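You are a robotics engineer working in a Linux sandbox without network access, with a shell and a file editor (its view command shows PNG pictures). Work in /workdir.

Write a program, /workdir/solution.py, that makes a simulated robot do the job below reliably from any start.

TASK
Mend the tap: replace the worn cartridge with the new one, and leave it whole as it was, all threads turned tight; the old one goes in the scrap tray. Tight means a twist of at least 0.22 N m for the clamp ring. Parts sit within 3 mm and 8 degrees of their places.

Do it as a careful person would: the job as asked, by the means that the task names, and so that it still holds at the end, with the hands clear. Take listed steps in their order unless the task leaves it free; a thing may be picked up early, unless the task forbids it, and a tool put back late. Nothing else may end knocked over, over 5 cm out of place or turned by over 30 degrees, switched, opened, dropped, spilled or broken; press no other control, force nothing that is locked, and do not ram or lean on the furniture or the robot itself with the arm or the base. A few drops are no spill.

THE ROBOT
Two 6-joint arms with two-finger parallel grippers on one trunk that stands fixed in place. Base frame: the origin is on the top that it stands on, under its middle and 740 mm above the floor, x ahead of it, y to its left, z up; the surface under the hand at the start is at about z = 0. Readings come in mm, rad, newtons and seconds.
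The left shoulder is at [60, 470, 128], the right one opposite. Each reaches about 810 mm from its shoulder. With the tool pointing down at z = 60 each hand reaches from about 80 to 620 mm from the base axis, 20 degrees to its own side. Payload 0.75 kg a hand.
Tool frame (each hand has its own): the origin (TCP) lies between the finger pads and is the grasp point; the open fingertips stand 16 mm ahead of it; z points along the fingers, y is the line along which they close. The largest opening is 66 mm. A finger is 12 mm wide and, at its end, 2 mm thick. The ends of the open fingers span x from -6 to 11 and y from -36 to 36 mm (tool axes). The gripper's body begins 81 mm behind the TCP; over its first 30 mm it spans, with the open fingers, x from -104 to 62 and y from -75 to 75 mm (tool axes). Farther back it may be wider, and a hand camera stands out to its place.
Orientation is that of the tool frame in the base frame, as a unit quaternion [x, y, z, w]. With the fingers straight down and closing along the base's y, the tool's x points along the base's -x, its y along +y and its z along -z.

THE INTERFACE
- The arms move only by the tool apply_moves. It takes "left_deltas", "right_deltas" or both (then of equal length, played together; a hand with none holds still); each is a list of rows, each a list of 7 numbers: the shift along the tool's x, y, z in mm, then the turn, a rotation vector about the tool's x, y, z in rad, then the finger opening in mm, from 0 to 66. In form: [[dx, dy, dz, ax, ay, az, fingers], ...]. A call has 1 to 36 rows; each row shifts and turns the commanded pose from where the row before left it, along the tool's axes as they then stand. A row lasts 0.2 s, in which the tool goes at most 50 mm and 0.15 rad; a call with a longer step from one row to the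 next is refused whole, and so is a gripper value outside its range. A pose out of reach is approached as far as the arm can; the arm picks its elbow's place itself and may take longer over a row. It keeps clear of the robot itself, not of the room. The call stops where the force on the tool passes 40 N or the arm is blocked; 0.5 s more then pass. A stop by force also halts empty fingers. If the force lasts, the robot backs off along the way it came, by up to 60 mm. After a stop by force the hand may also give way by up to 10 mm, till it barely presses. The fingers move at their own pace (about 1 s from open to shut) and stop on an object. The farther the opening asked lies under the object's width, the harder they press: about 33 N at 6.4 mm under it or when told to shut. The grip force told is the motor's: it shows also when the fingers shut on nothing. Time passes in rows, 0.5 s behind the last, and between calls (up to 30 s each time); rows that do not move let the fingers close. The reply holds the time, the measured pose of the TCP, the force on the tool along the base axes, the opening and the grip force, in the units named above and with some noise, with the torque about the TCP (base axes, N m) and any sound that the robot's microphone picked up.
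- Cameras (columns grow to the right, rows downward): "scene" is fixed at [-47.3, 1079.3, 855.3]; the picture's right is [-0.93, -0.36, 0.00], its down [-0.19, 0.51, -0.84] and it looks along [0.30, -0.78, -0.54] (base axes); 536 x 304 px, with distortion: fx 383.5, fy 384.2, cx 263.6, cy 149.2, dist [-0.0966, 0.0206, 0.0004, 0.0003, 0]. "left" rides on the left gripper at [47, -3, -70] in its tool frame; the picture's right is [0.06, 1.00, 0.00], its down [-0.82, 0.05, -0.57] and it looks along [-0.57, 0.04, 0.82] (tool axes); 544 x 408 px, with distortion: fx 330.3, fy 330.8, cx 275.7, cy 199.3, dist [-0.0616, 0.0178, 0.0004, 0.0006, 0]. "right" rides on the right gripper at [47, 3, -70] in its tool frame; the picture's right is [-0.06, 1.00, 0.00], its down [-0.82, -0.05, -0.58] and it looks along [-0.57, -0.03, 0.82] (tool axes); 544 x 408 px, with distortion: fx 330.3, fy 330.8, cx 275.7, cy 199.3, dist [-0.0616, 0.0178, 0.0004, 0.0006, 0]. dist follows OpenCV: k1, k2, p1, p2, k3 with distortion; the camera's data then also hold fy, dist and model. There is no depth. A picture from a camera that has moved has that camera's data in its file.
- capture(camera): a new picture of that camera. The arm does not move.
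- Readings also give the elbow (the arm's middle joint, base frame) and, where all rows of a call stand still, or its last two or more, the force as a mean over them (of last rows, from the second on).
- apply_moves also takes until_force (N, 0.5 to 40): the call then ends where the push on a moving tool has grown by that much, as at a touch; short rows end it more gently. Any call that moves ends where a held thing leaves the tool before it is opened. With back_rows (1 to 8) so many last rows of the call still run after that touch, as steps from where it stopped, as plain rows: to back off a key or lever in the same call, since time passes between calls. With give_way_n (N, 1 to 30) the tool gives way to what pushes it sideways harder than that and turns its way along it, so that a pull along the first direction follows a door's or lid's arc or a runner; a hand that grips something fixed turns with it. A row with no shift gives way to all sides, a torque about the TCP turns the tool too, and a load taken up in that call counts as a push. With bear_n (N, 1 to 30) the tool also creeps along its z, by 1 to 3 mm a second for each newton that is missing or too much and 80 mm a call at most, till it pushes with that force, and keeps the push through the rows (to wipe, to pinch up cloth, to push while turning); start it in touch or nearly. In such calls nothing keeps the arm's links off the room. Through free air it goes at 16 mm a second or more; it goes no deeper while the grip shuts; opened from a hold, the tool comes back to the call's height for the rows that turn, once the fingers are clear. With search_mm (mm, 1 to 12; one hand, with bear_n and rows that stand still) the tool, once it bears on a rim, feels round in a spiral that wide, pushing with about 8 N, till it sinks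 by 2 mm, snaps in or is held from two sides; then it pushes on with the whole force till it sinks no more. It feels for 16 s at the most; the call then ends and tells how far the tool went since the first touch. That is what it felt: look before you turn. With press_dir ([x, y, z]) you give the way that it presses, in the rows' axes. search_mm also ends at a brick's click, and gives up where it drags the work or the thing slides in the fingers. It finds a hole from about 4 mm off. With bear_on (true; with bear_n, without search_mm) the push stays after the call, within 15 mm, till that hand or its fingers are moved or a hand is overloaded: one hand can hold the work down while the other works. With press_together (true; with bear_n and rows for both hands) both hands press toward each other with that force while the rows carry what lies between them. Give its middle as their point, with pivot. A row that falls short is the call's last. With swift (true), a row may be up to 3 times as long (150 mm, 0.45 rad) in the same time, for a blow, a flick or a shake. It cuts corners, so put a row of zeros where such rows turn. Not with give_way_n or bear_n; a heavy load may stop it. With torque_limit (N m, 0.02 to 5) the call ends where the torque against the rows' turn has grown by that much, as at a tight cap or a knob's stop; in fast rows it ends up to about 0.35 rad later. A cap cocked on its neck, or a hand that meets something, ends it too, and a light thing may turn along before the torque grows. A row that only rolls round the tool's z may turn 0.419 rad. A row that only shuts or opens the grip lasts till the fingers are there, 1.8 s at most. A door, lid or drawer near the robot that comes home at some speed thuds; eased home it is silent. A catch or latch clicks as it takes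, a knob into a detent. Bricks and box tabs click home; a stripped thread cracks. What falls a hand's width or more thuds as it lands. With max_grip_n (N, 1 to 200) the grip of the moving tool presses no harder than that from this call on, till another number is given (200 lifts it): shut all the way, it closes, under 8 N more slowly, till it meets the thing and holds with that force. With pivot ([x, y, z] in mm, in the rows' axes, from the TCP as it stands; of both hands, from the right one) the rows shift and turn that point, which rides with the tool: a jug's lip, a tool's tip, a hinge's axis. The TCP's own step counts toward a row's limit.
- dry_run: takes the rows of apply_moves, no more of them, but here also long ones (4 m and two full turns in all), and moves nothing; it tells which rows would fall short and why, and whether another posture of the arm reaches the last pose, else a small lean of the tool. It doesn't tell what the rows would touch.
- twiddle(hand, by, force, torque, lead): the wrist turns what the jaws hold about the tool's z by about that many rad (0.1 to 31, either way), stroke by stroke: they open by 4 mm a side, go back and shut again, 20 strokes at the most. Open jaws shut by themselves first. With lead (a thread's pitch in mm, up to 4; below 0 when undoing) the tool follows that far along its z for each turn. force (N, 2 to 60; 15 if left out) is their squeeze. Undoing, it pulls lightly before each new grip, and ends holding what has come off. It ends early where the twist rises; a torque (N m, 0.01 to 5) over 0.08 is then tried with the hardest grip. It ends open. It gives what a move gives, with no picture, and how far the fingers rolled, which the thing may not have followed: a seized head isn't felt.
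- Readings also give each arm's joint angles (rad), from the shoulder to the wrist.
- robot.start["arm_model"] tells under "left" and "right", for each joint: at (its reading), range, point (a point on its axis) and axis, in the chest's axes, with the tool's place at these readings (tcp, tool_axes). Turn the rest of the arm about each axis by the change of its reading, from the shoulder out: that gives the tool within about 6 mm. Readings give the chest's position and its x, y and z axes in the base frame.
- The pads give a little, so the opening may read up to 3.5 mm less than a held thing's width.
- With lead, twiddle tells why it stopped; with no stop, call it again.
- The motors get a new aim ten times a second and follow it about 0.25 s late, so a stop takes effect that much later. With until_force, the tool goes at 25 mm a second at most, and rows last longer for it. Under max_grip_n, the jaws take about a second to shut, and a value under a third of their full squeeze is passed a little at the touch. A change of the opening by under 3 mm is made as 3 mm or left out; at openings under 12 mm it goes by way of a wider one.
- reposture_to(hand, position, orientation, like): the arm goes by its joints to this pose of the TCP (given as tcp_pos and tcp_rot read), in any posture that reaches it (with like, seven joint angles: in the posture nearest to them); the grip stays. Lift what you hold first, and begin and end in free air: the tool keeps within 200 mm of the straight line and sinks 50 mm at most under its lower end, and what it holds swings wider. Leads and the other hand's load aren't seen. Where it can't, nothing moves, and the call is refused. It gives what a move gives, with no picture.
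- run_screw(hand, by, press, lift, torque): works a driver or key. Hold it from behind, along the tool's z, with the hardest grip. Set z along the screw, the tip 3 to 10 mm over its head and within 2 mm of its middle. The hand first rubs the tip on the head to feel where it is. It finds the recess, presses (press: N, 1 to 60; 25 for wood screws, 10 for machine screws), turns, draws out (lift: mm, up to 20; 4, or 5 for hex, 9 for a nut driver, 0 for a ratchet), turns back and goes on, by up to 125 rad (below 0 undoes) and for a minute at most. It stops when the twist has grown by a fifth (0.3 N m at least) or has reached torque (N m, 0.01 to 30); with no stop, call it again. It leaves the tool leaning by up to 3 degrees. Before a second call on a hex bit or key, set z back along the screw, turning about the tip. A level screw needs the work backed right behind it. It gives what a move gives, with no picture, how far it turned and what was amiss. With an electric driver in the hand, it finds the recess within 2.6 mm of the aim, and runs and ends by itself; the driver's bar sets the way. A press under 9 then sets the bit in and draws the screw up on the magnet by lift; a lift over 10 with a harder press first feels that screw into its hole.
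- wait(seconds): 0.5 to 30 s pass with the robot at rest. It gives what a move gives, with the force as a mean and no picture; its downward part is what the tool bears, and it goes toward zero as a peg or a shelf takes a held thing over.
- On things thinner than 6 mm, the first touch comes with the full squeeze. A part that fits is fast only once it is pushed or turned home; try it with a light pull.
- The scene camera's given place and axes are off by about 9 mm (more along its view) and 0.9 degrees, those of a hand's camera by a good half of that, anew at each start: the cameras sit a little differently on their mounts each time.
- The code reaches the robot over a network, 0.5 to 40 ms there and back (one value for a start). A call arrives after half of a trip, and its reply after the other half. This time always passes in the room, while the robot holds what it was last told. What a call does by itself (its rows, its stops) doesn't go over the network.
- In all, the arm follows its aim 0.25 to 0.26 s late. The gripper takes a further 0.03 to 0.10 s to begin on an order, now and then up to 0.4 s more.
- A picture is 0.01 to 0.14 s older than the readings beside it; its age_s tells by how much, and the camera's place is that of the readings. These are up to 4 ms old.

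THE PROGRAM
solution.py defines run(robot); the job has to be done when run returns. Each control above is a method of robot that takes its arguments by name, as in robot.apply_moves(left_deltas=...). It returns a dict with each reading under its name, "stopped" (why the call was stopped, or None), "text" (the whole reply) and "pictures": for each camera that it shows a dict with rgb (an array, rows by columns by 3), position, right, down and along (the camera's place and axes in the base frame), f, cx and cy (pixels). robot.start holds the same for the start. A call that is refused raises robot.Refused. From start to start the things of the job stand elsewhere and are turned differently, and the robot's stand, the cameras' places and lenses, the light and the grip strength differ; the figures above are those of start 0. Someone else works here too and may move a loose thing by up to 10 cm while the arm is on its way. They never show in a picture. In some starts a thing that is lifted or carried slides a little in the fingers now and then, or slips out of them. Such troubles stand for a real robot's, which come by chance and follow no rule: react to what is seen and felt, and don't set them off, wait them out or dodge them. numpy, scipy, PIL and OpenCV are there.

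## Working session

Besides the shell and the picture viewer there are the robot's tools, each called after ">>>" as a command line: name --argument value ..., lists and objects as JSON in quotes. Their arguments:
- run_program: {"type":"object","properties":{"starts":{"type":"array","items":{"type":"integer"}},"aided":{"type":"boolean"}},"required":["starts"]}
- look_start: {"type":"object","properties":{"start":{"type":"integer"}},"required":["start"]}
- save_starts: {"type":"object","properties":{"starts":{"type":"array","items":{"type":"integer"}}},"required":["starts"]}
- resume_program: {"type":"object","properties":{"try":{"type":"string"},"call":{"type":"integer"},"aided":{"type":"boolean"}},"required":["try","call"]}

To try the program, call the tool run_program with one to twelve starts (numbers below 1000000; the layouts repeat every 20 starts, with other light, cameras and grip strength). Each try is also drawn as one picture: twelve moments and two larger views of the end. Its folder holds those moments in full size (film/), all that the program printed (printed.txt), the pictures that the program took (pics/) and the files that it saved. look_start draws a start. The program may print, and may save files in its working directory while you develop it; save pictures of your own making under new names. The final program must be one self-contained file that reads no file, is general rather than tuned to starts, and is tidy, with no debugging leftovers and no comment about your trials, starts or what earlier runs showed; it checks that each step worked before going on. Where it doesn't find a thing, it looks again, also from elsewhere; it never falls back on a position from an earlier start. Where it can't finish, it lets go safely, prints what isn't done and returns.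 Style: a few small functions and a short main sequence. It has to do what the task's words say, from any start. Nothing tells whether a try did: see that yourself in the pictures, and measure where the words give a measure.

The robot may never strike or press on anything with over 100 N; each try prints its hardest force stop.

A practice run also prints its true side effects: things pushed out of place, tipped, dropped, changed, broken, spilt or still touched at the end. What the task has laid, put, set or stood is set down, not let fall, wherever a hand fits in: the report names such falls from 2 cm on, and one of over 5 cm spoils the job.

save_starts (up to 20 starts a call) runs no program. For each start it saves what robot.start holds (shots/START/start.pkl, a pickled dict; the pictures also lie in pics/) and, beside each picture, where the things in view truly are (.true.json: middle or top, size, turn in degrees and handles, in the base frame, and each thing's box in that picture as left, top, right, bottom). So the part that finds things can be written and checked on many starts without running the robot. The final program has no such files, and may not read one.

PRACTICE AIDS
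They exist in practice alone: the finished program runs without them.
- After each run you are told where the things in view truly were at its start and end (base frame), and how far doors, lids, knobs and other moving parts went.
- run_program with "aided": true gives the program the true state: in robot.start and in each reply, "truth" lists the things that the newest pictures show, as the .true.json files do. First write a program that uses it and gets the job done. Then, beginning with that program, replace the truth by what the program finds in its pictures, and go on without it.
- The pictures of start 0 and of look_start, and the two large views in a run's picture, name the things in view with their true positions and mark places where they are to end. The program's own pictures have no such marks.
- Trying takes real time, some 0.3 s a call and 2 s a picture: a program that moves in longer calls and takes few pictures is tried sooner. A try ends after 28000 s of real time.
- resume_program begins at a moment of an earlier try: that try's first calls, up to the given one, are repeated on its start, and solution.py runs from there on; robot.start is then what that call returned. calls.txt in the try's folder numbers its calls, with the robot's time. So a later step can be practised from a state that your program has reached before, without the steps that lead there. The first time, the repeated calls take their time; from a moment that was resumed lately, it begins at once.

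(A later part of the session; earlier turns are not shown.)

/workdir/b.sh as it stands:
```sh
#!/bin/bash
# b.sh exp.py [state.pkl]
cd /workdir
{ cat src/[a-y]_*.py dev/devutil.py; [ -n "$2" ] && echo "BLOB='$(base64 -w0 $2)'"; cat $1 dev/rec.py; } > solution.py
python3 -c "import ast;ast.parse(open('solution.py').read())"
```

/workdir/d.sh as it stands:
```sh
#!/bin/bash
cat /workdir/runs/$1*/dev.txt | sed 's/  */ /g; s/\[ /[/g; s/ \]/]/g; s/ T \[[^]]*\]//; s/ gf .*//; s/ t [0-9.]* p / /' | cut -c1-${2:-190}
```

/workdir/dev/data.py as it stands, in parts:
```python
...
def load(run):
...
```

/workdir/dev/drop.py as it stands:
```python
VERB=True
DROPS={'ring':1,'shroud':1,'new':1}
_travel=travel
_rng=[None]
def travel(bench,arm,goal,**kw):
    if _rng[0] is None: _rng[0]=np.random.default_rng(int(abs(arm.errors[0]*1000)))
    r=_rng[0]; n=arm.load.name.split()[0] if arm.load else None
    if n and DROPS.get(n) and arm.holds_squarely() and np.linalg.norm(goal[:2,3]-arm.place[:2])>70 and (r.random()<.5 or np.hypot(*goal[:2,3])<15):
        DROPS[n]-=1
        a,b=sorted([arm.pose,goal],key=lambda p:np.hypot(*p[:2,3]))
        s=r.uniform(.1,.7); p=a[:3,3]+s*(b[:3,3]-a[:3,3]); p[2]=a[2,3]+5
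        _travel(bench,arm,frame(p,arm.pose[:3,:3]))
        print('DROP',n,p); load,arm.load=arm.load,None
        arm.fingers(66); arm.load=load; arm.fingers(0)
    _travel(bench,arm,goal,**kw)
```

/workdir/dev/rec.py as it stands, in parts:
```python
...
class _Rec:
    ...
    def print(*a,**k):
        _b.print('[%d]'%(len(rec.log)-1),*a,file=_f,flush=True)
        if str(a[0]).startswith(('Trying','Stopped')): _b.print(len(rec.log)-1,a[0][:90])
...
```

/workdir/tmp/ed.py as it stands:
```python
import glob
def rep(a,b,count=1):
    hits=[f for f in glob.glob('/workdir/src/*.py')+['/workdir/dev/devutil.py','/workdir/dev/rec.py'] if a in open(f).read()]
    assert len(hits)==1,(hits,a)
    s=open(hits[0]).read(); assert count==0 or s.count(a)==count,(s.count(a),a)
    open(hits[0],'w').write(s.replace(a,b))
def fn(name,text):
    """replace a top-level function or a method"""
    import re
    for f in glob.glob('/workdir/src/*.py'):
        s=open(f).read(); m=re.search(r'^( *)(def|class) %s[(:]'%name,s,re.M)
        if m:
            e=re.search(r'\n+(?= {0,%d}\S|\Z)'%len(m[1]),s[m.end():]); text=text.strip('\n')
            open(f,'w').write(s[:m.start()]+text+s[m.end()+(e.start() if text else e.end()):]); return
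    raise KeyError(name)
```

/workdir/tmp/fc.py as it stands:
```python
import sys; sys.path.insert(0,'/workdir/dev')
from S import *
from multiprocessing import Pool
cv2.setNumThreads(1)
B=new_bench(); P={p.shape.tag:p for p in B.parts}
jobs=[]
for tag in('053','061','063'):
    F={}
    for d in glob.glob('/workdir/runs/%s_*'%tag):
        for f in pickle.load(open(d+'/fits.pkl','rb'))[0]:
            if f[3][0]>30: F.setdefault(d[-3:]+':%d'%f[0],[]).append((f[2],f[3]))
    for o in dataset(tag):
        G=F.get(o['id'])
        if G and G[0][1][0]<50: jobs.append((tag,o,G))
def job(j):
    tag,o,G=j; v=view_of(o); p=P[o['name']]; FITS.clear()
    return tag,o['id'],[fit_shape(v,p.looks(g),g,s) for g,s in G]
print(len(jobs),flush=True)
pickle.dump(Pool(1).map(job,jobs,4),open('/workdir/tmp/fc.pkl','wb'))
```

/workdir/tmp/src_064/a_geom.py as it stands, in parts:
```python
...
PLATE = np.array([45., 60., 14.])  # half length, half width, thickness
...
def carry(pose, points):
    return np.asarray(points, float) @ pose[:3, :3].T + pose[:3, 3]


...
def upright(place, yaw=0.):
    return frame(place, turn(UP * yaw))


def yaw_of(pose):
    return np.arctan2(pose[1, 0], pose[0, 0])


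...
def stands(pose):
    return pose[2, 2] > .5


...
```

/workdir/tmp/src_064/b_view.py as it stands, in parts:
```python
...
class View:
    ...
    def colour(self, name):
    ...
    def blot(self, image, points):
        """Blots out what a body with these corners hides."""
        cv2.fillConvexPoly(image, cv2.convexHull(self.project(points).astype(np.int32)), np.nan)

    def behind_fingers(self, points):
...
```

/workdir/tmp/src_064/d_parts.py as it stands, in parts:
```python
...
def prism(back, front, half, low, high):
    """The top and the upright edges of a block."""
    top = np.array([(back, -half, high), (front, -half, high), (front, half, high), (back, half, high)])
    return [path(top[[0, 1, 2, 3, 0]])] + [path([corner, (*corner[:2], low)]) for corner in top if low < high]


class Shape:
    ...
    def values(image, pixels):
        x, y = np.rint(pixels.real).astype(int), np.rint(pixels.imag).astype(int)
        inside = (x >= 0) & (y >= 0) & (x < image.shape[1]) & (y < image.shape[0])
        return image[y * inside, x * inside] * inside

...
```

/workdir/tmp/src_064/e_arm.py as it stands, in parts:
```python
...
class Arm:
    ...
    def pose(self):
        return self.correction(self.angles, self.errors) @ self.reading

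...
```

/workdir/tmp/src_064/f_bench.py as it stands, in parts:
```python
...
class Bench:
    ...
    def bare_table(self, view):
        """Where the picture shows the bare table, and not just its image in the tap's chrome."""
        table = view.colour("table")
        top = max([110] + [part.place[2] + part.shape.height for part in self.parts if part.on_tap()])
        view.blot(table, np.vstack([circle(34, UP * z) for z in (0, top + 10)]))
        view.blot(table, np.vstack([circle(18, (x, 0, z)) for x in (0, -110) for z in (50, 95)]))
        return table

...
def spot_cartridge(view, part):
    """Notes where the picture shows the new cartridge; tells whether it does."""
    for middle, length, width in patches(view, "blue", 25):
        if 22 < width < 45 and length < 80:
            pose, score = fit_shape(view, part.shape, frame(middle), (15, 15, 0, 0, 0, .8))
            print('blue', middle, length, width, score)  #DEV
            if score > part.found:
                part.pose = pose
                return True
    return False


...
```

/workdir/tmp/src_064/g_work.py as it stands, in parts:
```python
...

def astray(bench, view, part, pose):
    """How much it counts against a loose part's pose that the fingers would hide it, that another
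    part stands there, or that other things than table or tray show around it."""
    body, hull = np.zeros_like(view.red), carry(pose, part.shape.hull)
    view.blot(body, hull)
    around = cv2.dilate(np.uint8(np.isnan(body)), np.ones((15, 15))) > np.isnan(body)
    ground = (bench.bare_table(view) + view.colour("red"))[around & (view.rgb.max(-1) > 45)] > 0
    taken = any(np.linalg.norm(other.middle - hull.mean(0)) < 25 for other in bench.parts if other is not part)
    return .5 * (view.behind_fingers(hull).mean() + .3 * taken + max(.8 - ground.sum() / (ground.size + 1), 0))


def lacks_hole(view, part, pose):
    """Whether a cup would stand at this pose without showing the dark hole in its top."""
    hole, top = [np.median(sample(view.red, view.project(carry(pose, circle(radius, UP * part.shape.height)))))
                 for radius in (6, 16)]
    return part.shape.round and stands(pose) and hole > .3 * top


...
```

```bash
cd /workdir && cat > tmp/fg.py <<'EOF'
import pickle,numpy as np
np.set_printoptions(precision=2,suppress=True,linewidth=200)
O=pickle.load(open('/workdir/tmp/fe.pkl','rb'))
def ev(f,show=False):
    res={}
    for tag,i,n,found,t,R in O:
        s,a,fing,taken,strange,known,hole,ly,err,te=R.T
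        sc=s-f(a,fing,taken,strange,known)-.15*hole
        k=np.argmax(sc-.08*ly)
        ok=(err<9)&(te<35)
        near=err<20
        r=('TP' if ok[k] else 'near' if near[k] else 'FP') if sc[k]>found else ('miss' if ok.any() else 'TN')
        res[tag,i]=r
        if show and r in('FP','miss','near'):
            j=np.argmax(np.where(ok,sc,-9)) if r=='miss' else k
            print(r,tag,i,n,t,'%.2f'%sc[j],R[j])
    return {k:list(res.values()).count(k) for k in('TP','near','FP','miss','TN')}
print('old',ev(lambda a,*_:a,True))
for t0 in(.1,.2):
  for k0 in(.1,.2,.3,.5):
    print(t0,k0,ev(lambda a,f,t,s,k:.5*(f+.3*t+np.maximum(s-t0,0)+np.maximum(k-k0,0))))
print(ev(lambda a,f,t,s,k:.5*(f+.3*t+np.maximum(s-.2,0)+np.maximum(k-.3,0)),True))
EOF
python3 tmp/fg.py
```

```text
miss 053 175:99 lever (array([ 90., 169.,  17.]), 90, True) 0.25 [0.48 0.23 0.05 0.   0.62 0.   0.   1.   2.41 0.  ]
miss 053 175:207 lever (array([ 67., 168.,  17.]), 90, True) 0.26 [0.52 0.27 0.06 0.   0.67 0.   0.   1.   2.04 0.  ]
miss 053 179:418 shroud (array([-27., 222.,  25.]), 90, True) 0.29 [0.29 0.   0.   0.   0.18 0.   0.   1.   5.   0.  ]
FP 061 204:296 new (array([-115., -210.,   14.]), 90, True) 0.30 [ 0.3   0.    0.    0.    0.18  0.    0.    0.   20.14 90.  ]
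near 061 204:302 new (array([-115., -210.,   14.]), 90, True) 0.30 [ 0.32  0.02  0.    0.    0.24  0.    0.    0.   19.93 90.  ]
near 061 204:361 new (array([-115., -210.,   14.]), 90, True) 0.38 [ 0.38  0.    0.    0.    0.07  0.    0.    1.   12.76  0.  ]
near 061 204:393 new (array([ -98., -264.,   14.]), 90, True) 0.39 [ 0.39  0.    0.    0.    0.04  0.    0.    1.   10.19  0.  ]
near 061 204:406 new (array([ -98., -264.,   14.]), 90, True) 0.38 [ 0.38  0.    0.    0.    0.03  0.    0.    1.   10.09  0.  ]
FP 061 207:95 shroud None 0.45 [  0.51   0.06   0.     0.     0.32   0.     0.     0.   999.   999.  ]
FP 061 211:545 shroud None 0.42 [  0.57   0.15   0.     0.     0.5    0.     0.     0.   999.   999.  ]
near 063 203:474 new (array([-133., -141.,   24.]), 70, True) 0.30 [ 0.3   0.    0.    0.    0.17  0.    0.    1.    9.01 20.  ]
near 063 203:484 new (array([-133., -141.,   24.]), 70, True) 0.30 [ 0.3   0.    0.    0.    0.16  0.    0.    1.    9.32 20.  ]
near 063 203:494 new (array([-133., -141.,   24.]), 70, True) 0.28 [ 0.28  0.    0.    0.    0.16  0.    0.    1.    9.04 20.  ]
near 063 203:504 new (array([-133., -141.,   24.]), 70, True) 0.31 [ 0.31  0.    0.    0.    0.16  0.    0.    1.    9.31 20.  ]
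near 063 203:514 new (array([-133., -141.,   24.]), 70, True) 0.28 [ 0.28  0.    0.    0.    0.16  0.    0.    1.    9.17 20.  ]
near 063 203:524 new (array([-133., -141.,   24.]), 70, True) 0.29 [ 0.29  0.    0.    0.    0.15  0.    0.    1.   10.08 20.  ]
near 063 203:534 new (array([-133., -141.,   24.]), 70, True) 0.30 [ 0.3   0.    0.    0.    0.17  0.    0.    1.    9.01 20.  ]
miss 063 205:160 ring (array([-27.,  95.,  22.]), 90, True) 0.12 [0.32 0.2  0.   0.   0.   0.44 0.   1.   1.74 0.  ]
miss 063 205:164 ring (array([-27.,  95.,  22.]), 90, True) 0.11 [0.32 0.2  0.   0.   0.   0.43 0.   1.   1.36 0.  ]
miss 063 205:172 ring (array([-27.,  95.,  22.]), 90, True) 0.10 [0.31 0.2  0.   0.   0.   0.43 0.   1.   1.3  0.  ]
miss 063 205:182 ring (array([-27.,  95.,  22.]), 90, True) 0.10 [0.3  0.21 0.   0.   0.   0.42 0.   1.   1.69 0.  ]
miss 063 205:268 ring (array([-27.,  95.,  22.]), 90, True) 0.12 [0.32 0.2  0.   0.   0.   0.41 0.   1.   1.49 0.  ]
miss 063 205:278 ring (array([-27.,  95.,  22.]), 90, True) 0.08 [0.28 0.2  0.   0.   0.   0.42 0.   1.   1.47 0.  ]
miss 063 205:374 ring (array([-27.,  95.,  22.]), 90, True) 0.12 [0.31 0.19 0.   0.   0.   0.4  0.   1.   1.3  0.  ]
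miss 063 205:384 ring (array([-27.,  95.,  22.]), 90, True) 0.11 [0.32 0.2  0.   0.   0.   0.45 0.   1.   1.43 0.  ]
miss 063 205:479 ring (array([-27.,  95.,  22.]), 90, True) 0.11 [0.31 0.2  0.   0.   0.   0.42 0.   1.   0.78 0.  ]
miss 063 205:489 ring (array([-27.,  95.,  22.]), 90, True) 0.11 [0.31 0.2  0.   0.   0.   0.43 0.   1.   1.56 0.  ]
old {'TP': 245, 'near': 11, 'FP': 3, 'miss': 13, 'TN': 19}
0.1 0.1 {'TP': 241, 'near': 10, 'FP': 3, 'miss': 18, 'TN': 19}
0.1 0.2 {'TP': 242, 'near': 10, 'FP': 3, 'miss': 17, 'TN': 19}
0.1 0.3 {'TP': 244, 'near': 10, 'FP': 3, 'miss': 15, 'TN': 19}
0.1 0.5 {'TP': 249, 'near': 10, 'FP': 3, 'miss': 10, 'TN': 19}
0.2 0.1 {'TP': 244, 'near': 11, 'FP': 3, 'miss': 14, 'TN': 19}
0.2 0.2 {'TP': 245, 'near': 11, 'FP': 3, 'miss': 13, 'TN': 19}
0.2 0.3 {'TP': 247, 'near': 11, 'FP': 3, 'miss': 11, 'TN': 19}
0.2 0.5 {'TP': 252, 'near': 11, 'FP': 3, 'miss': 6, 'TN': 19}
miss 053 175:99 lever (array([ 90., 169.,  17.]), 90, True) 0.25 [0.48 0.23 0.05 0.   0.62 0.   0.   1.   2.41 0.  ]
miss 053 175:207 lever (array([ 67., 168.,  17.]), 90, True) 0.26 [0.52 0.27 0.06 0.   0.67 0.   0.   1.   2.04 0.  ]
miss 053 179:418 shroud (array([-27., 222.,  25.]), 90, True) 0.29 [0.29 0.   0.   0.   0.18 0.   0.   1.   5.   0.  ]
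FP 061 204:296 new (array([-115., -210.,   14.]), 90, True) 0.30 [ 0.3   0.    0.    0.    0.18  0.    0.    0.   20.14 90.  ]
near 061 204:302 new (array([-115., -210.,   14.]), 90, True) 0.30 [ 0.32  0.02  0.    0.    0.24  0.    0.    0.   19.93 90.  ]
near 061 204:361 new (array([-115., -210.,   14.]), 90, True) 0.38 [ 0.38  0.    0.    0.    0.07  0.    0.    1.   12.76  0.  ]
near 061 204:393 new (array([ -98., -264.,   14.]), 90, True) 0.39 [ 0.39  0.    0.    0.    0.04  0.    0.    1.   10.19  0.  ]
near 061 204:406 new (array([ -98., -264.,   14.]), 90, True) 0.38 [ 0.38  0.    0.    0.    0.03  0.    0.    1.   10.09  0.  ]
FP 061 207:95 shroud None 0.45 [  0.51   0.06   0.     0.     0.32   0.     0.     0.   999.   999.  ]
FP 061 211:545 shroud None 0.42 [  0.57   0.15   0.     0.     0.5    0.     0.     0.   999.   999.  ]
near 063 203:474 new (array([-133., -141.,   24.]), 70, True) 0.30 [ 0.3   0.    0.    0.    0.17  0.    0.    1.    9.01 20.  ]
near 063 203:484 new (array([-133., -141.,   24.]), 70, True) 0.30 [ 0.3   0.    0.    0.    0.16  0.    0.    1.    9.32 20.  ]
near 063 203:494 new (array([-133., -141.,   24.]), 70, True) 0.28 [ 0.28  0.    0.    0.    0.16  0.    0.    1.    9.04 20.  ]
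near 063 203:504 new (array([-133., -141.,   24.]), 70, True) 0.31 [ 0.31  0.    0.    0.    0.16  0.    0.    1.    9.31 20.  ]
near 063 203:514 new (array([-133., -141.,   24.]), 70, True) 0.28 [ 0.28  0.    0.    0.    0.16  0.    0.    1.    9.17 20.  ]
near 063 203:524 new (array([-133., -141.,   24.]), 70, True) 0.29 [ 0.29  0.    0.    0.    0.15  0.    0.    1.   10.08 20.  ]
near 063 203:534 new (array([-133., -141.,   24.]), 70, True) 0.30 [ 0.3   0.    0.    0.    0.17  0.    0.    1.    9.01 20.  ]
miss 063 205:160 ring (array([-27.,  95.,  22.]), 90, True) 0.25 [0.32 0.2  0.   0.   0.   0.44 0.   1.   1.74 0.  ]
miss 063 205:164 ring (array([-27.,  95.,  22.]), 90, True) 0.25 [0.32 0.2  0.   0.   0.   0.43 0.   1.   1.36 0.  ]
miss 063 205:172 ring (array([-27.,  95.,  22.]), 90, True) 0.24 [0.31 0.2  0.   0.   0.   0.43 0.   1.   1.3  0.  ]
miss 063 205:182 ring (array([-27.,  95.,  22.]), 90, True) 0.25 [0.3  0.21 0.   0.   0.   0.42 0.   1.   1.69 0.  ]
miss 063 205:278 ring (array([-27.,  95.,  22.]), 90, True) 0.22 [0.28 0.2  0.   0.   0.   0.42 0.   1.   1.47 0.  ]
miss 063 205:384 ring (array([-27.,  95.,  22.]), 90, True) 0.24 [0.32 0.2  0.   0.   0.   0.45 0.   1.   1.43 0.  ]
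miss 063 205:479 ring (array([-27.,  95.,  22.]), 90, True) 0.25 [0.31 0.2  0.   0.   0.   0.42 0.   1.   0.78 0.  ]
miss 063 205:489 ring (array([-27.,  95.,  22.]), 90, True) 0.24 [0.31 0.2  0.   0.   0.   0.43 0.   1.   1.56 0.  ]
{'TP': 247, 'near': 11, 'FP': 3, 'miss': 11, 'TN': 19}
```

```bash
cd /workdir/tmp && cat > e66.py <<'EOF'
from ed import *
fn('astray','''
def astray(bench, view, part, pose):
    """How much it counts against a loose part's pose that the fingers would hide it, that known
    things stand there, or that unknown things show around it."""
    body, ground = np.zeros_like(view.red), bench.bare_table(view) + view.colour("red")
    hull, others = carry(pose, part.shape.hull), [other for other in bench.parts if other is not part]
    view.blot(body, hull)
    view.blot(ground, np.vstack(prism(-PLATE[0], *PLATE[:2], 0, PLATE[2])))
    for other in others:
        view.blot(ground, carry(other.pose, other.shape.hull))
    inside = np.isnan(body)
    around = (cv2.dilate(np.uint8(inside), np.ones((15, 15))) > inside) & (view.rgb.max(-1) > 45)
    known = np.isnan(ground[inside]).sum() / (inside.sum() + 1)
    unknown = (ground[around] == 0).sum() / (around.sum() + 1)
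    taken = any(np.linalg.norm(other.middle - hull.mean(0)) < 25 for other in others)
    return .5 * view.behind_fingers(hull).mean() + .15 * taken + max(known - .5, 0) + .5 * max(unknown - .2, 0)
''')
rep('''    if score > part.found:
        part.pose = pose
    return score > part.found
''','''    if score > part.found:
        part.pose = upright(pose[:3, 3], yaw_of(part.pose)) if part.shape.round and stands(pose) else pose
    return score > part.found
''')
EOF
python3 e66.py; cat fz.py; ls -la *.pkl | grep -v ds_
```

```text
import pickle,glob,numpy as np,re
F=[]
for d in glob.glob('/workdir/runs/04[7]_*')+glob.glob('/workdir/runs/039_*'):
    try: L=pickle.load(open(d+'/log.pkl','rb'))
    except Exception as e: continue
    import os
    fs=[f for f in os.listdir(d) if f.endswith('.txt')]
    txt=''.join(open(d+'/'+f).read() for f in fs if f not in('calls.txt',))
    for m in re.finditer(r'\[ *(\d+)\] +settle',txt):
        i=int(m.group(1)); n,kw,r=L[i]
        s='left' if 'left_deltas' in kw else 'right'
        F.append((r[s+'_contact_force'][2],d[-14:],i))
F.sort(); print(len(F),F[-12:]); print(np.percentile([f[0] for f in F],[1,10,50,90,99]))
-rw-r--r-- 1 agent agent   611847 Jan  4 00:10 fc.pkl
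-rw-r--r-- 1 agent agent   299718 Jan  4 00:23 fe.pkl
-rw-r--r-- 1 agent agent  1063670 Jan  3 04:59 fits.pkl
-rw-r--r-- 1 agent agent 10049841 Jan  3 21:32 ft.pkl
-rw-r--r-- 1 agent agent    12490 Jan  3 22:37 lc.pkl
-rw-r--r-- 1 agent agent     1418 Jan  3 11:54 lvp.pkl
-rw-r--r-- 1 agent agent  4686690 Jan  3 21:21 p177.pkl
```

```bash
cd /workdir/tmp && sed 's/G\[0\]\[1\]\[0\]<50/G[0][1][0]>50/; s/fc.pkl/fw.pkl/; s/^print(len(jobs)/jobs=jobs[::max(1,len(jobs)\/\/200)]\nprint(len(jobs)/' fc.py > fw.py && (OMP_NUM_THREADS=1 OPENBLAS_NUM_THREADS=1 nohup nice python3 fw.py > fw.out 2>&1 &) ; cd .. && ./b.sh dev/drop.py && sleep 20 && cat tmp/fw.out
```

```text
244
```

>>> run_program --starts '[202,205,212,220,221,223,226,229]' --aided true

```text
start 202: the program ran to its end; ended at 2160 s after 830 calls; force stops 1, the hardest at 40 N; side effects: none; picture: runs/066_start202/film.png
truly, at the start (base frame, mm): new cartridge middle [171.0, -132.0, 33.0], turned 35.0 degrees; tap lever middle [170.0, 0.0, 157.0], turned -90.0 degrees; chrome shroud middle [200.0, 0.0, 115.0], turned -90.0 degrees; scrap tray top [117.0, -246.0, 4.0], turned 43.0 degrees; leaflet middle [474.0, 275.0, 133.0], turned -77.0 degrees; scrap tray middle [117.0, -246.0, 13.0], turned 43.0 degrees
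truly, at the end (base frame, mm): new cartridge middle [199.0, 0.0, 126.0], turned -91.0 degrees; tap lever middle [156.0, 167.0, 18.0], turned -72.0 degrees; chrome shroud middle [145.0, 211.0, 23.0], turned 124.0 degrees; worn cartridge middle [118.0, -246.0, 37.0], turned -92.0 degrees; scrap tray top [117.0, -246.0, 4.0], turned 43.0 degrees; scrap tray middle [117.0, -246.0, 13.0], turned 43.0 degrees; leaflet middle [578.0, 256.0, 133.0], turned -97.0 degrees
90 Trying again: the shroud is slipping from the fingers.
330 Trying again: the new cartridge is slipping from the fingers.
460 Trying again: the ring is slipping from the fingers.
507 Trying again: the left hand does not find the ring.
550 Trying again: the ring is no longer where it was.
588 Trying again: the left hand does not find the ring.
636 Trying again: the hand does not get to the ring.
686 Trying again: the left hand does not find the ring.
737 Trying again: the right hand does not find the ring.
774 Trying again: the ring is no longer where it was.
827 Trying again: the left hand does not find the ring.
827 Stopped, as the ring could not be brought to its place. Not done:

start 205: the program ran to its end; ended at 1740 s after 695 calls; force stops 0; side effects: none; picture: runs/066_start205/film.png
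truly, at the start (base frame, mm): new cartridge middle [224.0, 34.0, 33.0], turned -104.0 degrees; tap lever middle [320.0, 100.0, 157.0], turned -90.0 degrees; chrome shroud middle [350.0, 100.0, 115.0], turned -90.0 degrees; scrap tray top [322.0, -135.0, 4.0], turned 174.0 degrees; leaflet middle [604.0, 371.0, 133.0], turned -96.0 degrees
truly, at the end (base frame, mm): new cartridge middle [23.0, -101.0, 14.0], turned 120.0 degrees; tap lever middle [294.0, 203.0, 18.0], turned -90.0 degrees; worn cartridge middle [321.0, -138.0, 37.0], turned -90.0 degrees; scrap tray top [322.0, -135.0, 4.0], turned 174.0 degrees; scrap tray middle [322.0, -135.0, 13.0], turned 174.0 degrees
151 Trying again: the ring is slipping from the fingers.
296 Trying again: the new cartridge is slipping from the fingers.
359 Trying again: the left hand does not find the new cartridge.
400 Trying again: the right hand does not find the new cartridge.
457 Trying again: the left hand does not find the new cartridge.
496 Trying again: the right hand does not find the new cartridge.
553 Trying again: the left hand does not find the new cartridge.
594 Trying again: the right hand does not find the new cartridge.
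651 Trying again: the left hand does not find the new cartridge.
692 Trying again: the right hand does not find the new cartridge.
692 Stopped, as the new cartridge could not be brought to its place. Not done:

start 212: the program ran to its end; ended at 825 s after 544 calls; force stops 2, the hardest at 49 N; side effects: none; picture: runs/066_start212/film.png
truly, at the start (base frame, mm): new cartridge middle [72.0, 73.0, 33.0], turned -47.0 degrees; tap lever middle [270.0, 100.0, 157.0], turned -90.0 degrees; chrome shroud middle [300.0, 100.0, 115.0], turned -90.0 degrees; scrap tray top [166.0, -187.0, 4.0], turned -70.0 degrees; leaflet middle [466.0, 373.0, 133.0], turned -82.0 degrees; scrap tray middle [166.0, -187.0, 13.0], turned -70.0 degrees
truly, at the end (base frame, mm): new cartridge middle [72.0, 73.0, 33.0], turned -47.0 degrees; tap lever middle [258.0, 203.0, 18.0], turned -30.0 degrees; clamp ring middle [138.0, 348.0, 22.0], turned -23.0 degrees; chrome shroud middle [141.0, 171.0, 23.0], turned -25.0 degrees; worn cartridge middle [299.0, 99.0, 126.0], turned -90.0 degrees; scrap tray top [166.0, -187.0, 4.0], turned -70.0 degrees; scrap tray middle [166.0, -187.0, 13.0], turned -70.0 degrees; leaflet middle [466.0, 373.0, 133.0], turned -82.0 degrees
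98 Trying again: the shroud is slipping from the fingers.
212 Trying again: the ring is slipping from the fingers.
298 Trying again: the shroud stood too close to the ring.
314 Trying again: the hand does not get to the ring.
362 Trying again: the lever stood too close to the ring.
402 Trying again: the lever stood too close to the ring.
446 Trying again: the lever stood too close to the ring.
484 Trying again: the lever stood too close to the ring.
525 Trying again: the lever stood too close to the ring.
540 Trying again: the hand does not get to the ring.
540 Stopped, as the ring could not be brought to its place. Not done:

start 220: the program ran to its end; ended at 1771 s after 727 calls; force stops 0; side effects: none; picture: runs/066_start220/film.png
truly, at the start (base frame, mm): new cartridge middle [324.0, -30.0, 33.0], turned 45.0 degrees; tap lever middle [320.0, 100.0, 157.0], turned -90.0 degrees; chrome shroud middle [350.0, 100.0, 115.0], turned -90.0 degrees; scrap tray top [197.0, -61.0, 4.0], turned -176.0 degrees; scrap tray middle [197.0, -61.0, 13.0], turned -176.0 degrees; leaflet middle [562.0, 222.0, 133.0], turned -95.0 degrees
truly, at the end (base frame, mm): new cartridge middle [63.0, -3.0, 14.0], turned 9.0 degrees; tap lever middle [288.0, 227.0, 18.0], turned -88.0 degrees; worn cartridge middle [197.0, -65.0, 37.0], turned -93.0 degrees; scrap tray top [197.0, -62.0, 4.0], turned -177.0 degrees; scrap tray middle [197.0, -62.0, 13.0], turned -177.0 degrees; leaflet middle [562.0, 222.0, 133.0], turned -95.0 degrees
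89 Trying again: the shroud is slipping from the fingers.
324 Trying again: the new cartridge is slipping from the fingers.
387 Trying again: the left hand does not find the new cartridge.
429 Trying again: the right hand does not find the new cartridge.
485 Trying again: the left hand does not find the new cartridge.
527 Trying again: the right hand does not find the new cartridge.
583 Trying again: the left hand does not find the new cartridge.
625 Trying again: the right hand does not find the new cartridge.
681 Trying again: the left hand does not find the new cartridge.
724 Trying again: the right hand does not find the new cartridge.
724 Stopped, as the new cartridge could not be brought to its place. Not done:

start 221: the program ran to its end; ended at 652 s after 434 calls; force stops 0; side effects: none; picture: runs/066_start221/film.png
truly, at the start (base frame, mm): new cartridge middle [292.0, -30.0, 33.0], turned 141.0 degrees; tap lever middle [270.0, 100.0, 157.0], turned -90.0 degrees; chrome shroud middle [300.0, 100.0, 115.0], turned -90.0 degrees; scrap tray top [145.0, -19.0, 4.0], turned -69.0 degrees; scrap tray middle [145.0, -19.0, 13.0], turned -69.0 degrees; leaflet middle [630.0, 228.0, 133.0], turned -93.0 degrees
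truly, at the end (base frame, mm): new cartridge middle [241.0, 199.0, 33.0], turned -46.0 degrees; tap lever middle [241.0, 230.0, 18.0], turned -89.0 degrees; clamp ring middle [362.0, 229.0, 17.0], turned -29.0 degrees; chrome shroud middle [310.0, 300.0, 23.0], turned -88.0 degrees; worn cartridge middle [148.0, -15.0, 37.0], turned -90.0 degrees; scrap tray top [145.0, -19.0, 4.0], turned -69.0 degrees; scrap tray middle [145.0, -19.0, 13.0], turned -69.0 degrees
153 Trying again: the ring is slipping from the fingers.
357 Trying again: the new cartridge is slipping from the fingers.
367 Trying again: the new cartridge does not show on the tap.
381 Trying again: the cartridge's key does not show.
391 Trying again: the cartridge's key does not show.
401 Trying again: the cartridge's key does not show.
411 Trying again: the cartridge's key does not show.
421 Trying again: the cartridge's key does not show.
431 Trying again: the cartridge's key does not show.
431 Stopped, as the new cartridge could not be brought to its place. Not done:

start 223: the program ran to its end; ended at 1211 s after 681 calls; force stops 0; side effects: none; picture: runs/066_start223/film.png
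truly, at the start (base frame, mm): new cartridge middle [306.0, -58.0, 33.0], turned 61.0 degrees; tap lever middle [320.0, 100.0, 157.0], turned -90.0 degrees; chrome shroud middle [350.0, 100.0, 115.0], turned -90.0 degrees; scrap tray top [186.0, -111.0, 4.0], turned 44.0 degrees; scrap tray middle [186.0, -111.0, 13.0], turned 44.0 degrees; leaflet middle [567.0, 270.0, 133.0], turned -79.0 degrees
truly, at the end (base frame, mm): tap lever middle [320.0, 100.0, 157.0], turned -89.0 degrees; chrome shroud middle [350.0, 100.0, 115.0], turned -166.0 degrees; worn cartridge middle [186.0, -114.0, 37.0], turned -90.0 degrees; scrap tray top [185.0, -112.0, 4.0], turned 45.0 degrees; scrap tray middle [185.0, -112.0, 13.0], turned 45.0 degrees; leaflet middle [567.0, 270.0, 133.0], turned -79.0 degrees
97 Trying again: the shroud is slipping from the fingers.
348 Trying again: the new cartridge is slipping from the fingers.
369 Trying again: the fingers do not close on the new cartridge.
495 Trying again: the ring is slipping from the fingers.

start 226: the program ran to its end; ended at 2400 s after 853 calls; force stops 0; side effects: monobloc nut on the floor; picture: runs/066_start226/film.png
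truly, at the start (base frame, mm): new cartridge middle [121.0, -149.0, 33.0], turned 149.0 degrees; tap lever middle [270.0, 100.0, 157.0], turned -90.0 degrees; chrome shroud middle [300.0, 100.0, 115.0], turned -90.0 degrees; scrap tray top [253.0, -135.0, 4.0], turned 100.0 degrees; scrap tray middle [253.0, -135.0, 13.0], turned 100.0 degrees; leaflet middle [596.0, 342.0, 133.0], turned -77.0 degrees
truly, at the end (base frame, mm): new cartridge middle [297.0, 100.0, 126.0], turned -89.0 degrees; tap lever middle [239.0, 228.0, 18.0], turned -89.0 degrees; chrome shroud middle [279.0, 319.0, 23.0], turned 16.0 degrees; worn cartridge middle [254.0, -138.0, 37.0], turned -90.0 degrees; scrap tray top [253.0, -135.0, 4.0], turned 100.0 degrees; scrap tray middle [253.0, -135.0, 13.0], turned 100.0 degrees; leaflet middle [475.0, 320.0, 20.0], turned -72.0 degrees
95 Trying again: the shroud is slipping from the fingers.
315 Trying again: the new cartridge is slipping from the fingers.
449 Trying again: the ring is slipping from the fingers.
507 Trying again: the left hand does not find the ring.
550 Trying again: the right hand does not find the ring.
607 Trying again: the left hand does not find the ring.
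650 Trying again: the right hand does not find the ring.
707 Trying again: the left hand does not find the ring.
750 Trying again: the right hand does not find the ring.
807 Trying again: the left hand does not find the ring.
850 Trying again: the right hand does not find the ring.
850 Stopped, as the ring could not be brought to its place. Not done:

start 229: the program ran to its end; ended at 746 s after 417 calls; force stops 0; side effects: none; picture: runs/066_start229/film.png
truly, at the start (base frame, mm): new cartridge middle [172.0, -9.0, 33.0], turned 156.0 degrees; tap lever middle [320.0, 100.0, 157.0], turned -90.0 degrees; chrome shroud middle [350.0, 100.0, 115.0], turned -90.0 degrees; scrap tray top [293.0, -173.0, 4.0], turned 176.0 degrees; scrap tray middle [293.0, -173.0, 13.0], turned 176.0 degrees; leaflet middle [683.0, 271.0, 133.0], turned -92.0 degrees
truly, at the end (base frame, mm): new cartridge middle [67.0, -21.0, 33.0], turned 64.0 degrees; tap lever middle [289.0, 229.0, 18.0], turned -91.0 degrees; clamp ring middle [412.0, 231.0, 17.0], turned -155.0 degrees; chrome shroud middle [320.0, 321.0, 23.0], turned -90.0 degrees; worn cartridge middle [293.0, -179.0, 37.0], turned -89.0 degrees; scrap tray top [293.0, -173.0, 4.0], turned 176.0 degrees; scrap tray middle [293.0, -173.0, 13.0], turned 176.0 degrees
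254 Trying again: the new cartridge is slipping from the fingers.
318 Trying again: the left hand does not find the new cartridge.
348 Trying again: the new cartridge is no longer where it was.
355 Trying again: the new cartridge is no longer where it was.
367 Trying again: the new cartridge is no longer where it was.
379 Trying again: the new cartridge is no longer where it was.
391 Trying again: the new cartridge is no longer where it was.
399 Trying again: the new cartridge is no longer where it was.
414 Trying again: the new cartridge is no longer where it was.
414 Stopped, as the new cartridge could not be brought to its place. Not done:
```

```bash
cd /workdir && cp tmp/solution_064.py solution.py; ./d.sh 066_start221 170 | awk -F'[][]' '$2>=355 && $2<=392' | head -40; echo; ./d.sh 066_start229 170 | awk -F'[][]' '$2>=254 && $2<=367' | grep -v "search \[" | head -70
```

```text
[355] DROP new [-4.65 -10.66 201.19]
[356] !! thud
[357] Trying again: the new cartridge is slipping from the fingers.
[357] BRING new cartridge to_tap
[363] locate new l -0.16 [-3.8 -1.5 86.1] tilt [0.5 0.2] ERR [54. -100.5 86.4] yaw -36 | true tilt 0 
[365] locate new l -0.19 [-3.8 2.6 84.2] tilt [-0.2 -1.6] ERR [53.7 -97.1 84.4] yaw -52 | true tilt 0 
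[367] locate new l -0.19 [-4.8 -2.9 92.2] tilt [1.4 -1.7] ERR [53.5 -102.9 92.5] yaw -43 | true tilt 0 
[367] Trying again: the new cartridge does not show on the tap.
[367] BRING new cartridge to_tap
[371] locate new l -0.06 [4.1 5.6 99.6] tilt [-13.4 -7.1] ERR [54.1 -98.3 98.3] yaw -9 | true tilt 0 
[373] locate new l -0.14 [-9.6 -1.1 110.] tilt [0. -0.] ERR [48.1 -99.3 110.3] yaw -75 | true tilt 0 
[373] search [0.45 0.45 0.4 0.44 0.2 0.17 0.22 0.16]
[373] search 0 new l 0.45 [-57.8 100.8 0.] tilt [0. -0.] ERR [0.1 0.7 0.2] yaw -1 | true tilt 0 
[375] search [0.52 0.51 0.51 0.51 0.12 0.21 0.15 0.17]
[375] search 0 new l 0.52 [-57.4 99.9 -0.] tilt [-0. -0.] ERR [0.5 -0.1 0.2] yaw 1 | true tilt 0 
[377] locate new l 0.49 [-57.5 100.1 0.3] tilt [-0. 0.] ERR [0.4 0. 0.6] yaw -0 | true tilt 0 
[377] key [2.53 -0.1 2.93 -0.02]
[379] locate new l 0.45 [-57.4 100. -0.5] tilt [-0. -0.] ERR [2.6 2.1 -0.3] yaw -179 | true tilt 0 
[379] key [2.57 0.12 2.45 -0.21]
[381] locate new l 0.42 [-57.2 100.4 -0.] tilt [-0. 0.] ERR [2.9 2.5 0.2] yaw 180 | true tilt 0 
[381] key [2.49 -0.02 2.52 -0.21]
[381] Trying again: the cartridge's key does not show.
[381] BRING new cartridge to_tap
[385] locate new l 0.39 [-57.7 100.4 -0.] tilt [-0. 0.] ERR [0.3 0.3 0.2] yaw 4 | true tilt 0 
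[387] locate new l 0.45 [-57.4 100. 0.4] tilt [-0. -0.] ERR [0.5 -0.1 0.7] yaw -0 | true tilt 0 
[387] key [2.59 -0.14 2.63 0.24]
[389] locate new l 0.43 [-57.3 100. -0.4] tilt [-0. -0.] ERR [2.8 2. -0.1] yaw 179 | true tilt 0 
[389] key [2.6 -0.01 2.52 -0.14]
[391] locate new l 0.43 [-57.6 100.4 0.4] tilt [-0. -0.] ERR [2.5 2.4 0.7] yaw 178 | true tilt 0 
[391] key [2.21 0.08 2.56 0.06]
[391] Trying again: the cartridge's key does not show.
[391] BRING new cartridge to_tap

[254] Trying again: the new cartridge is slipping from the fingers.
[254] BRING new cartridge to_tap
[259] search 90 new l -0.04 [-71.8 -3.1 15.1] tilt [-1.2 -57.3] ERR [210.5 84.7 -16.4] yaw -38 | true tilt 0 
[261] search 90 new l -0.09 [-1.7 103. 15.1] tilt [3.2 -57.2] ERR [283.2 190.8 -16.4] yaw -15 | true tilt 0 
[263] search 89 new l -0.16 [56.9 -17.8 15.1] tilt [53.3 20.9] ERR [370.9 115.4 -16.4] yaw -85 | true tilt 0 
[265] search 90 new l -0.12 [-69. 2.2 15.1] tilt [-2.4 -57.2] ERR [212.6 90. -16.4] yaw -93 | true tilt 0 
[267] search 0 new l -0.18 [-18.5 -239.3 0.] tilt [0. -0.] ERR [265.9 -118. 0.2] yaw 35 | true tilt 0 
[269] search 0 new l 0.16 [-278.5 -120. -0.] tilt [0. 0.] ERR [4.8 2.5 0.2] yaw 104 | true tilt 0 
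[271] search 0 new l -0.23 [-213.4 154.5 -0.] tilt [0. 0.] ERR [68.4 274.7 0.3] yaw -120 | true tilt 0 
[273] search 90 new l -0.12 [-13.6 66.4 15.1] tilt [-0.1 57.3] ERR [269.4 220.6 -16.4] yaw 47 | true tilt 0 
[275] search 0 new l -0.23 [85.2 51.5 -0.] tilt [-0. 0.] ERR [368.4 171. 0.3] yaw -59 | true tilt 0 
[278] search 0 new l -0.06 [-286.6 -120. 0.] tilt [0. -0.] ERR [-4.1 -0.4 0.3] yaw -84 | true tilt 0 
[280] search 90 new l -0.11 [-85.7 118.4 15.1] tilt [-5.5 -57.] ERR [194.1 206.3 -16.4] yaw -93 | true tilt 0 
[282] search 0 new l -0.21 [81.7 153.3 -0.] tilt [0. -0.] ERR [365.8 275.3 0.2] yaw 67 | true tilt 0 
[285] search 0 new l -0.20 [-364.2 6.2 0.] tilt [-0. 0.] ERR [-79.9 126.5 0.3] yaw -0 | true tilt 0 
[287] search 0 new l -0.24 [-104. 97.9 0.] tilt [0. -0.] ERR [180.5 218.6 0.2] yaw 16 | true tilt 0 
[289] search 0 new l -0.23 [110.9 212.3 0.] tilt [0. -0.] ERR [393.3 332. 0.2] yaw -89 | true tilt 0 
[291] search 0 new l -0.18 [-34.6 271.5 0.] tilt [-0. -0.] ERR [248.7 391. 0.3] yaw -55 | true tilt 0 
[293] search 0 new l -0.21 [3.9 257.4 -0.] tilt [0. 0.] ERR [286.5 376.9 0.3] yaw -79 | true tilt 0 
[295] search 0 new l -0.46 [250.2 299.9 0.] tilt [-0. -0.] ERR [533.7 422.3 0.3] yaw 95 | true tilt 0 
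[298] search 0 new l -0.18 [-228.9 239.7 -0.] tilt [-0. 0.] ERR [52.6 360.4 0.2] yaw -143 | true tilt 0 
[301] search 0 new l -0.23 [68.8 341.2 0.] tilt [0. 0.] ERR [353.2 462.8 0.2] yaw 48 | true tilt 0 
[303] search 0 new l -0.24 [182.4 346.4 -0.] tilt [-0. -0.] ERR [465.1 468.9 0.2] yaw 128 | true tilt 0 
[305] search 89 new l -0.46 [232.1 267.7 15.1] tilt [57.1 4.2] ERR [548.3 391.1 -16.4] yaw -171 | true tilt 0 
[307] search 0 new l -0.22 [-160.9 378.8 0.] tilt [0. -0.] ERR [122.2 498.3 0.2] yaw -60 | true tilt 0 
[309] search 0 new l -0.22 [-124.8 436.4 -0.] tilt [0. -0.] ERR [157.9 555.9 0.2] yaw -76 | true tilt 0 
[311] search 0 new l -0.20 [240.8 409.7 0.] tilt [0. -0.] ERR [524.5 529.4 0.2] yaw -38 | true tilt 0 
[313] search 0 new l -0.25 [36.9 421.9 0.] tilt [0. 0.] ERR [321.4 543.4 0.2] yaw 45 | true tilt 0 
[315] search 0 new l -0.23 [-142.9 481.9 -0.] tilt [-0. 0.] ERR [139.7 604.3 0.2] yaw 131 | true tilt 0 
[318] search 0 new l -0.19 [99. 481.1 -0.] tilt [-0. -0.] ERR [382. 600.6 0.2] yaw -65 | true tilt 0 
[318] Trying again: the left hand does not find the new cartridge.
[318] BRING new cartridge to_tap
[324] locate new r -0.21 [-93. -284.8 -0.] tilt [0. 0.] ERR [188.9 -164.8 0.3] yaw -114 | true tilt 0 
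[324] search 89 new r -0.04 [-111.3 -255.8 15.1] tilt [57.1 -4.8] ERR [204.8 -137.6 -16.4] yaw 145 | true tilt 0 
[326] locate new r -0.31 [-81.6 -296.5 -0.] tilt [0. 0.] ERR [200. -175.9 0.3] yaw -139 | true tilt 0 
[326] search 89 new r -0.01 [-14.7 -232.9 15.1] tilt [-4.1 -57.2] ERR [266. -145. -16.4] yaw 171 | true tilt 0 
[328] locate new r -0.36 [-81.6 -288. 0.] tilt [0. -0.] ERR [199.9 -167. 0.3] yaw -155 | true tilt 0 
[328] search 89 new r -0.09 [2.6 -265.2 15.1] tilt [-57.2 3.8] ERR [252.4 -142. -16.4] yaw 35 | true tilt 0 
[330] locate new r -0.15 [-80.7 -304. -0.] tilt [0. -0.] ERR [201.2 -182.1 0.3] yaw 168 | true tilt 0 
[330] search 0 new r -0.13 [-45.5 -245.2 -0.] tilt [0. -0.] ERR [237.6 -125.7 0.2] yaw -63 | true tilt 0 
[332] locate new r -0.20 [-96.5 -291.9 -0.] tilt [-0. 0.] ERR [185.1 -170.6 0.2] yaw -165 | true tilt 0 
[332] search 0 new r -0.19 [-38.4 -470.5 -0.] tilt [0. 0.] ERR [246. -349. 0.2] yaw 46 | true tilt 0 
[334] locate new r -0.20 [-76.9 -302.3 -0.] tilt [-0. -0.] ERR [204.6 -181.1 0.2] yaw -163 | true tilt 0 
[334] search 0 new r -0.10 [-100.3 -314.1 0.] tilt [0. 0.] ERR [182.9 -191.6 0.2] yaw 110 | true tilt 0 
[336] locate new r -0.23 [-92.1 -284.2 0.] tilt [0. 0.] ERR [189.6 -162.4 0.3] yaw 174 | true tilt 0 
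[336] search 0 new r -0.12 [-99.2 -257.4 0.] tilt [-0. 0.] ERR [182.3 -136.3 0.3] yaw -158 | true tilt 0 
[338] locate new r -0.36 [-85.2 -297.7 -0.] tilt [0. 0.] ERR [196.7 -177.7 0.3] yaw -112 | true tilt 0 
[338] search 0 new r -0.21 [45.1 -520.8 0.] tilt [-0. -0.] ERR [329.2 -398.8 0.3] yaw 69 | true tilt 0 
[340] locate new r -0.36 [-83.5 -296.3 -0.] tilt [0. 0.] ERR [198.4 -176.4 0.3] yaw -110 | true tilt 0 
[340] search 0 new r -0.20 [143.1 -261. 0.] tilt [0. 0.] ERR [425.9 -138.6 0.3] yaw 125 | true tilt 0 
[342] locate new r -0.25 [-78.8 -295.1 0.] tilt [-0. 0.] ERR [203.1 -175.2 0.2] yaw -108 | true tilt 0 
[342] search 0 new r -0.17 [-281.1 -291.4 -0.] tilt [-0. -0.] ERR [3.4 -170.1 0.2] yaw 38 | true tilt 0 
[344] locate new r -0.24 [-77.8 -299.9 -0.] tilt [0. 0.] ERR [203.7 -178.7 0.3] yaw -161 | true tilt 0 
[344] search 0 new r 0.36 [-283.5 -124.2 0.] tilt [-0. 0.] ERR [0.1 -1.8 0.3] yaw 92 | true tilt 0 
[346] search 0 new r 0.48 [-283.8 -123.8 -0.] tilt [-0. 0.] ERR [0.5 -3.5 0.2] yaw 1 | true tilt 0 
[348] locate new r 0.04 [-282.2 -123.5 0.1] tilt [-0. 0.] ERR [2.2 -2.1 0.3] yaw 43 | true tilt 0 
[348] Trying again: the new cartridge is no longer where it was.
[348] BRING new cartridge to_tap
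[353] locate new l 0.46 [-285.4 -120.1 -0.] tilt [-0. 0.] ERR [-1.1 0.3 0.3] yaw -1 | true tilt 0 
[355] locate new l -0.20 [-281.2 -124.8 2.7] tilt [-0. 0.] ERR [3.2 -4.2 2.9] yaw 12 | true tilt 0 
[355] Trying again: the new cartridge is no longer where it was.
[355] BRING new cartridge to_tap
[359] locate new l 0.21 [-285.8 -120. -0.] tilt [-0. 0.] ERR [-1.4 0.4 0.3] yaw 1 | true tilt 0 
[359] search 0 new l 0.21 [-285.8 -119.9 -0.] tilt [-0. 0.] ERR [-1.4 0.4 0.3] yaw 1 | true tilt 0 
[364] search 0 new l 0.38 [-287.4 -119.8 0.] tilt [0. -0.] ERR [-3. 0.5 0.2] yaw -1 | true tilt 0 
[367] locate new l -0.19 [-281.6 -124.4 -2.7] tilt [-0. 0.] ERR [2.9 -3.5 -2.5] yaw 23 | true tilt 0 
[367] Trying again: the new cartridge is no longer where it was.
[367] BRING new cartridge to_tap
```

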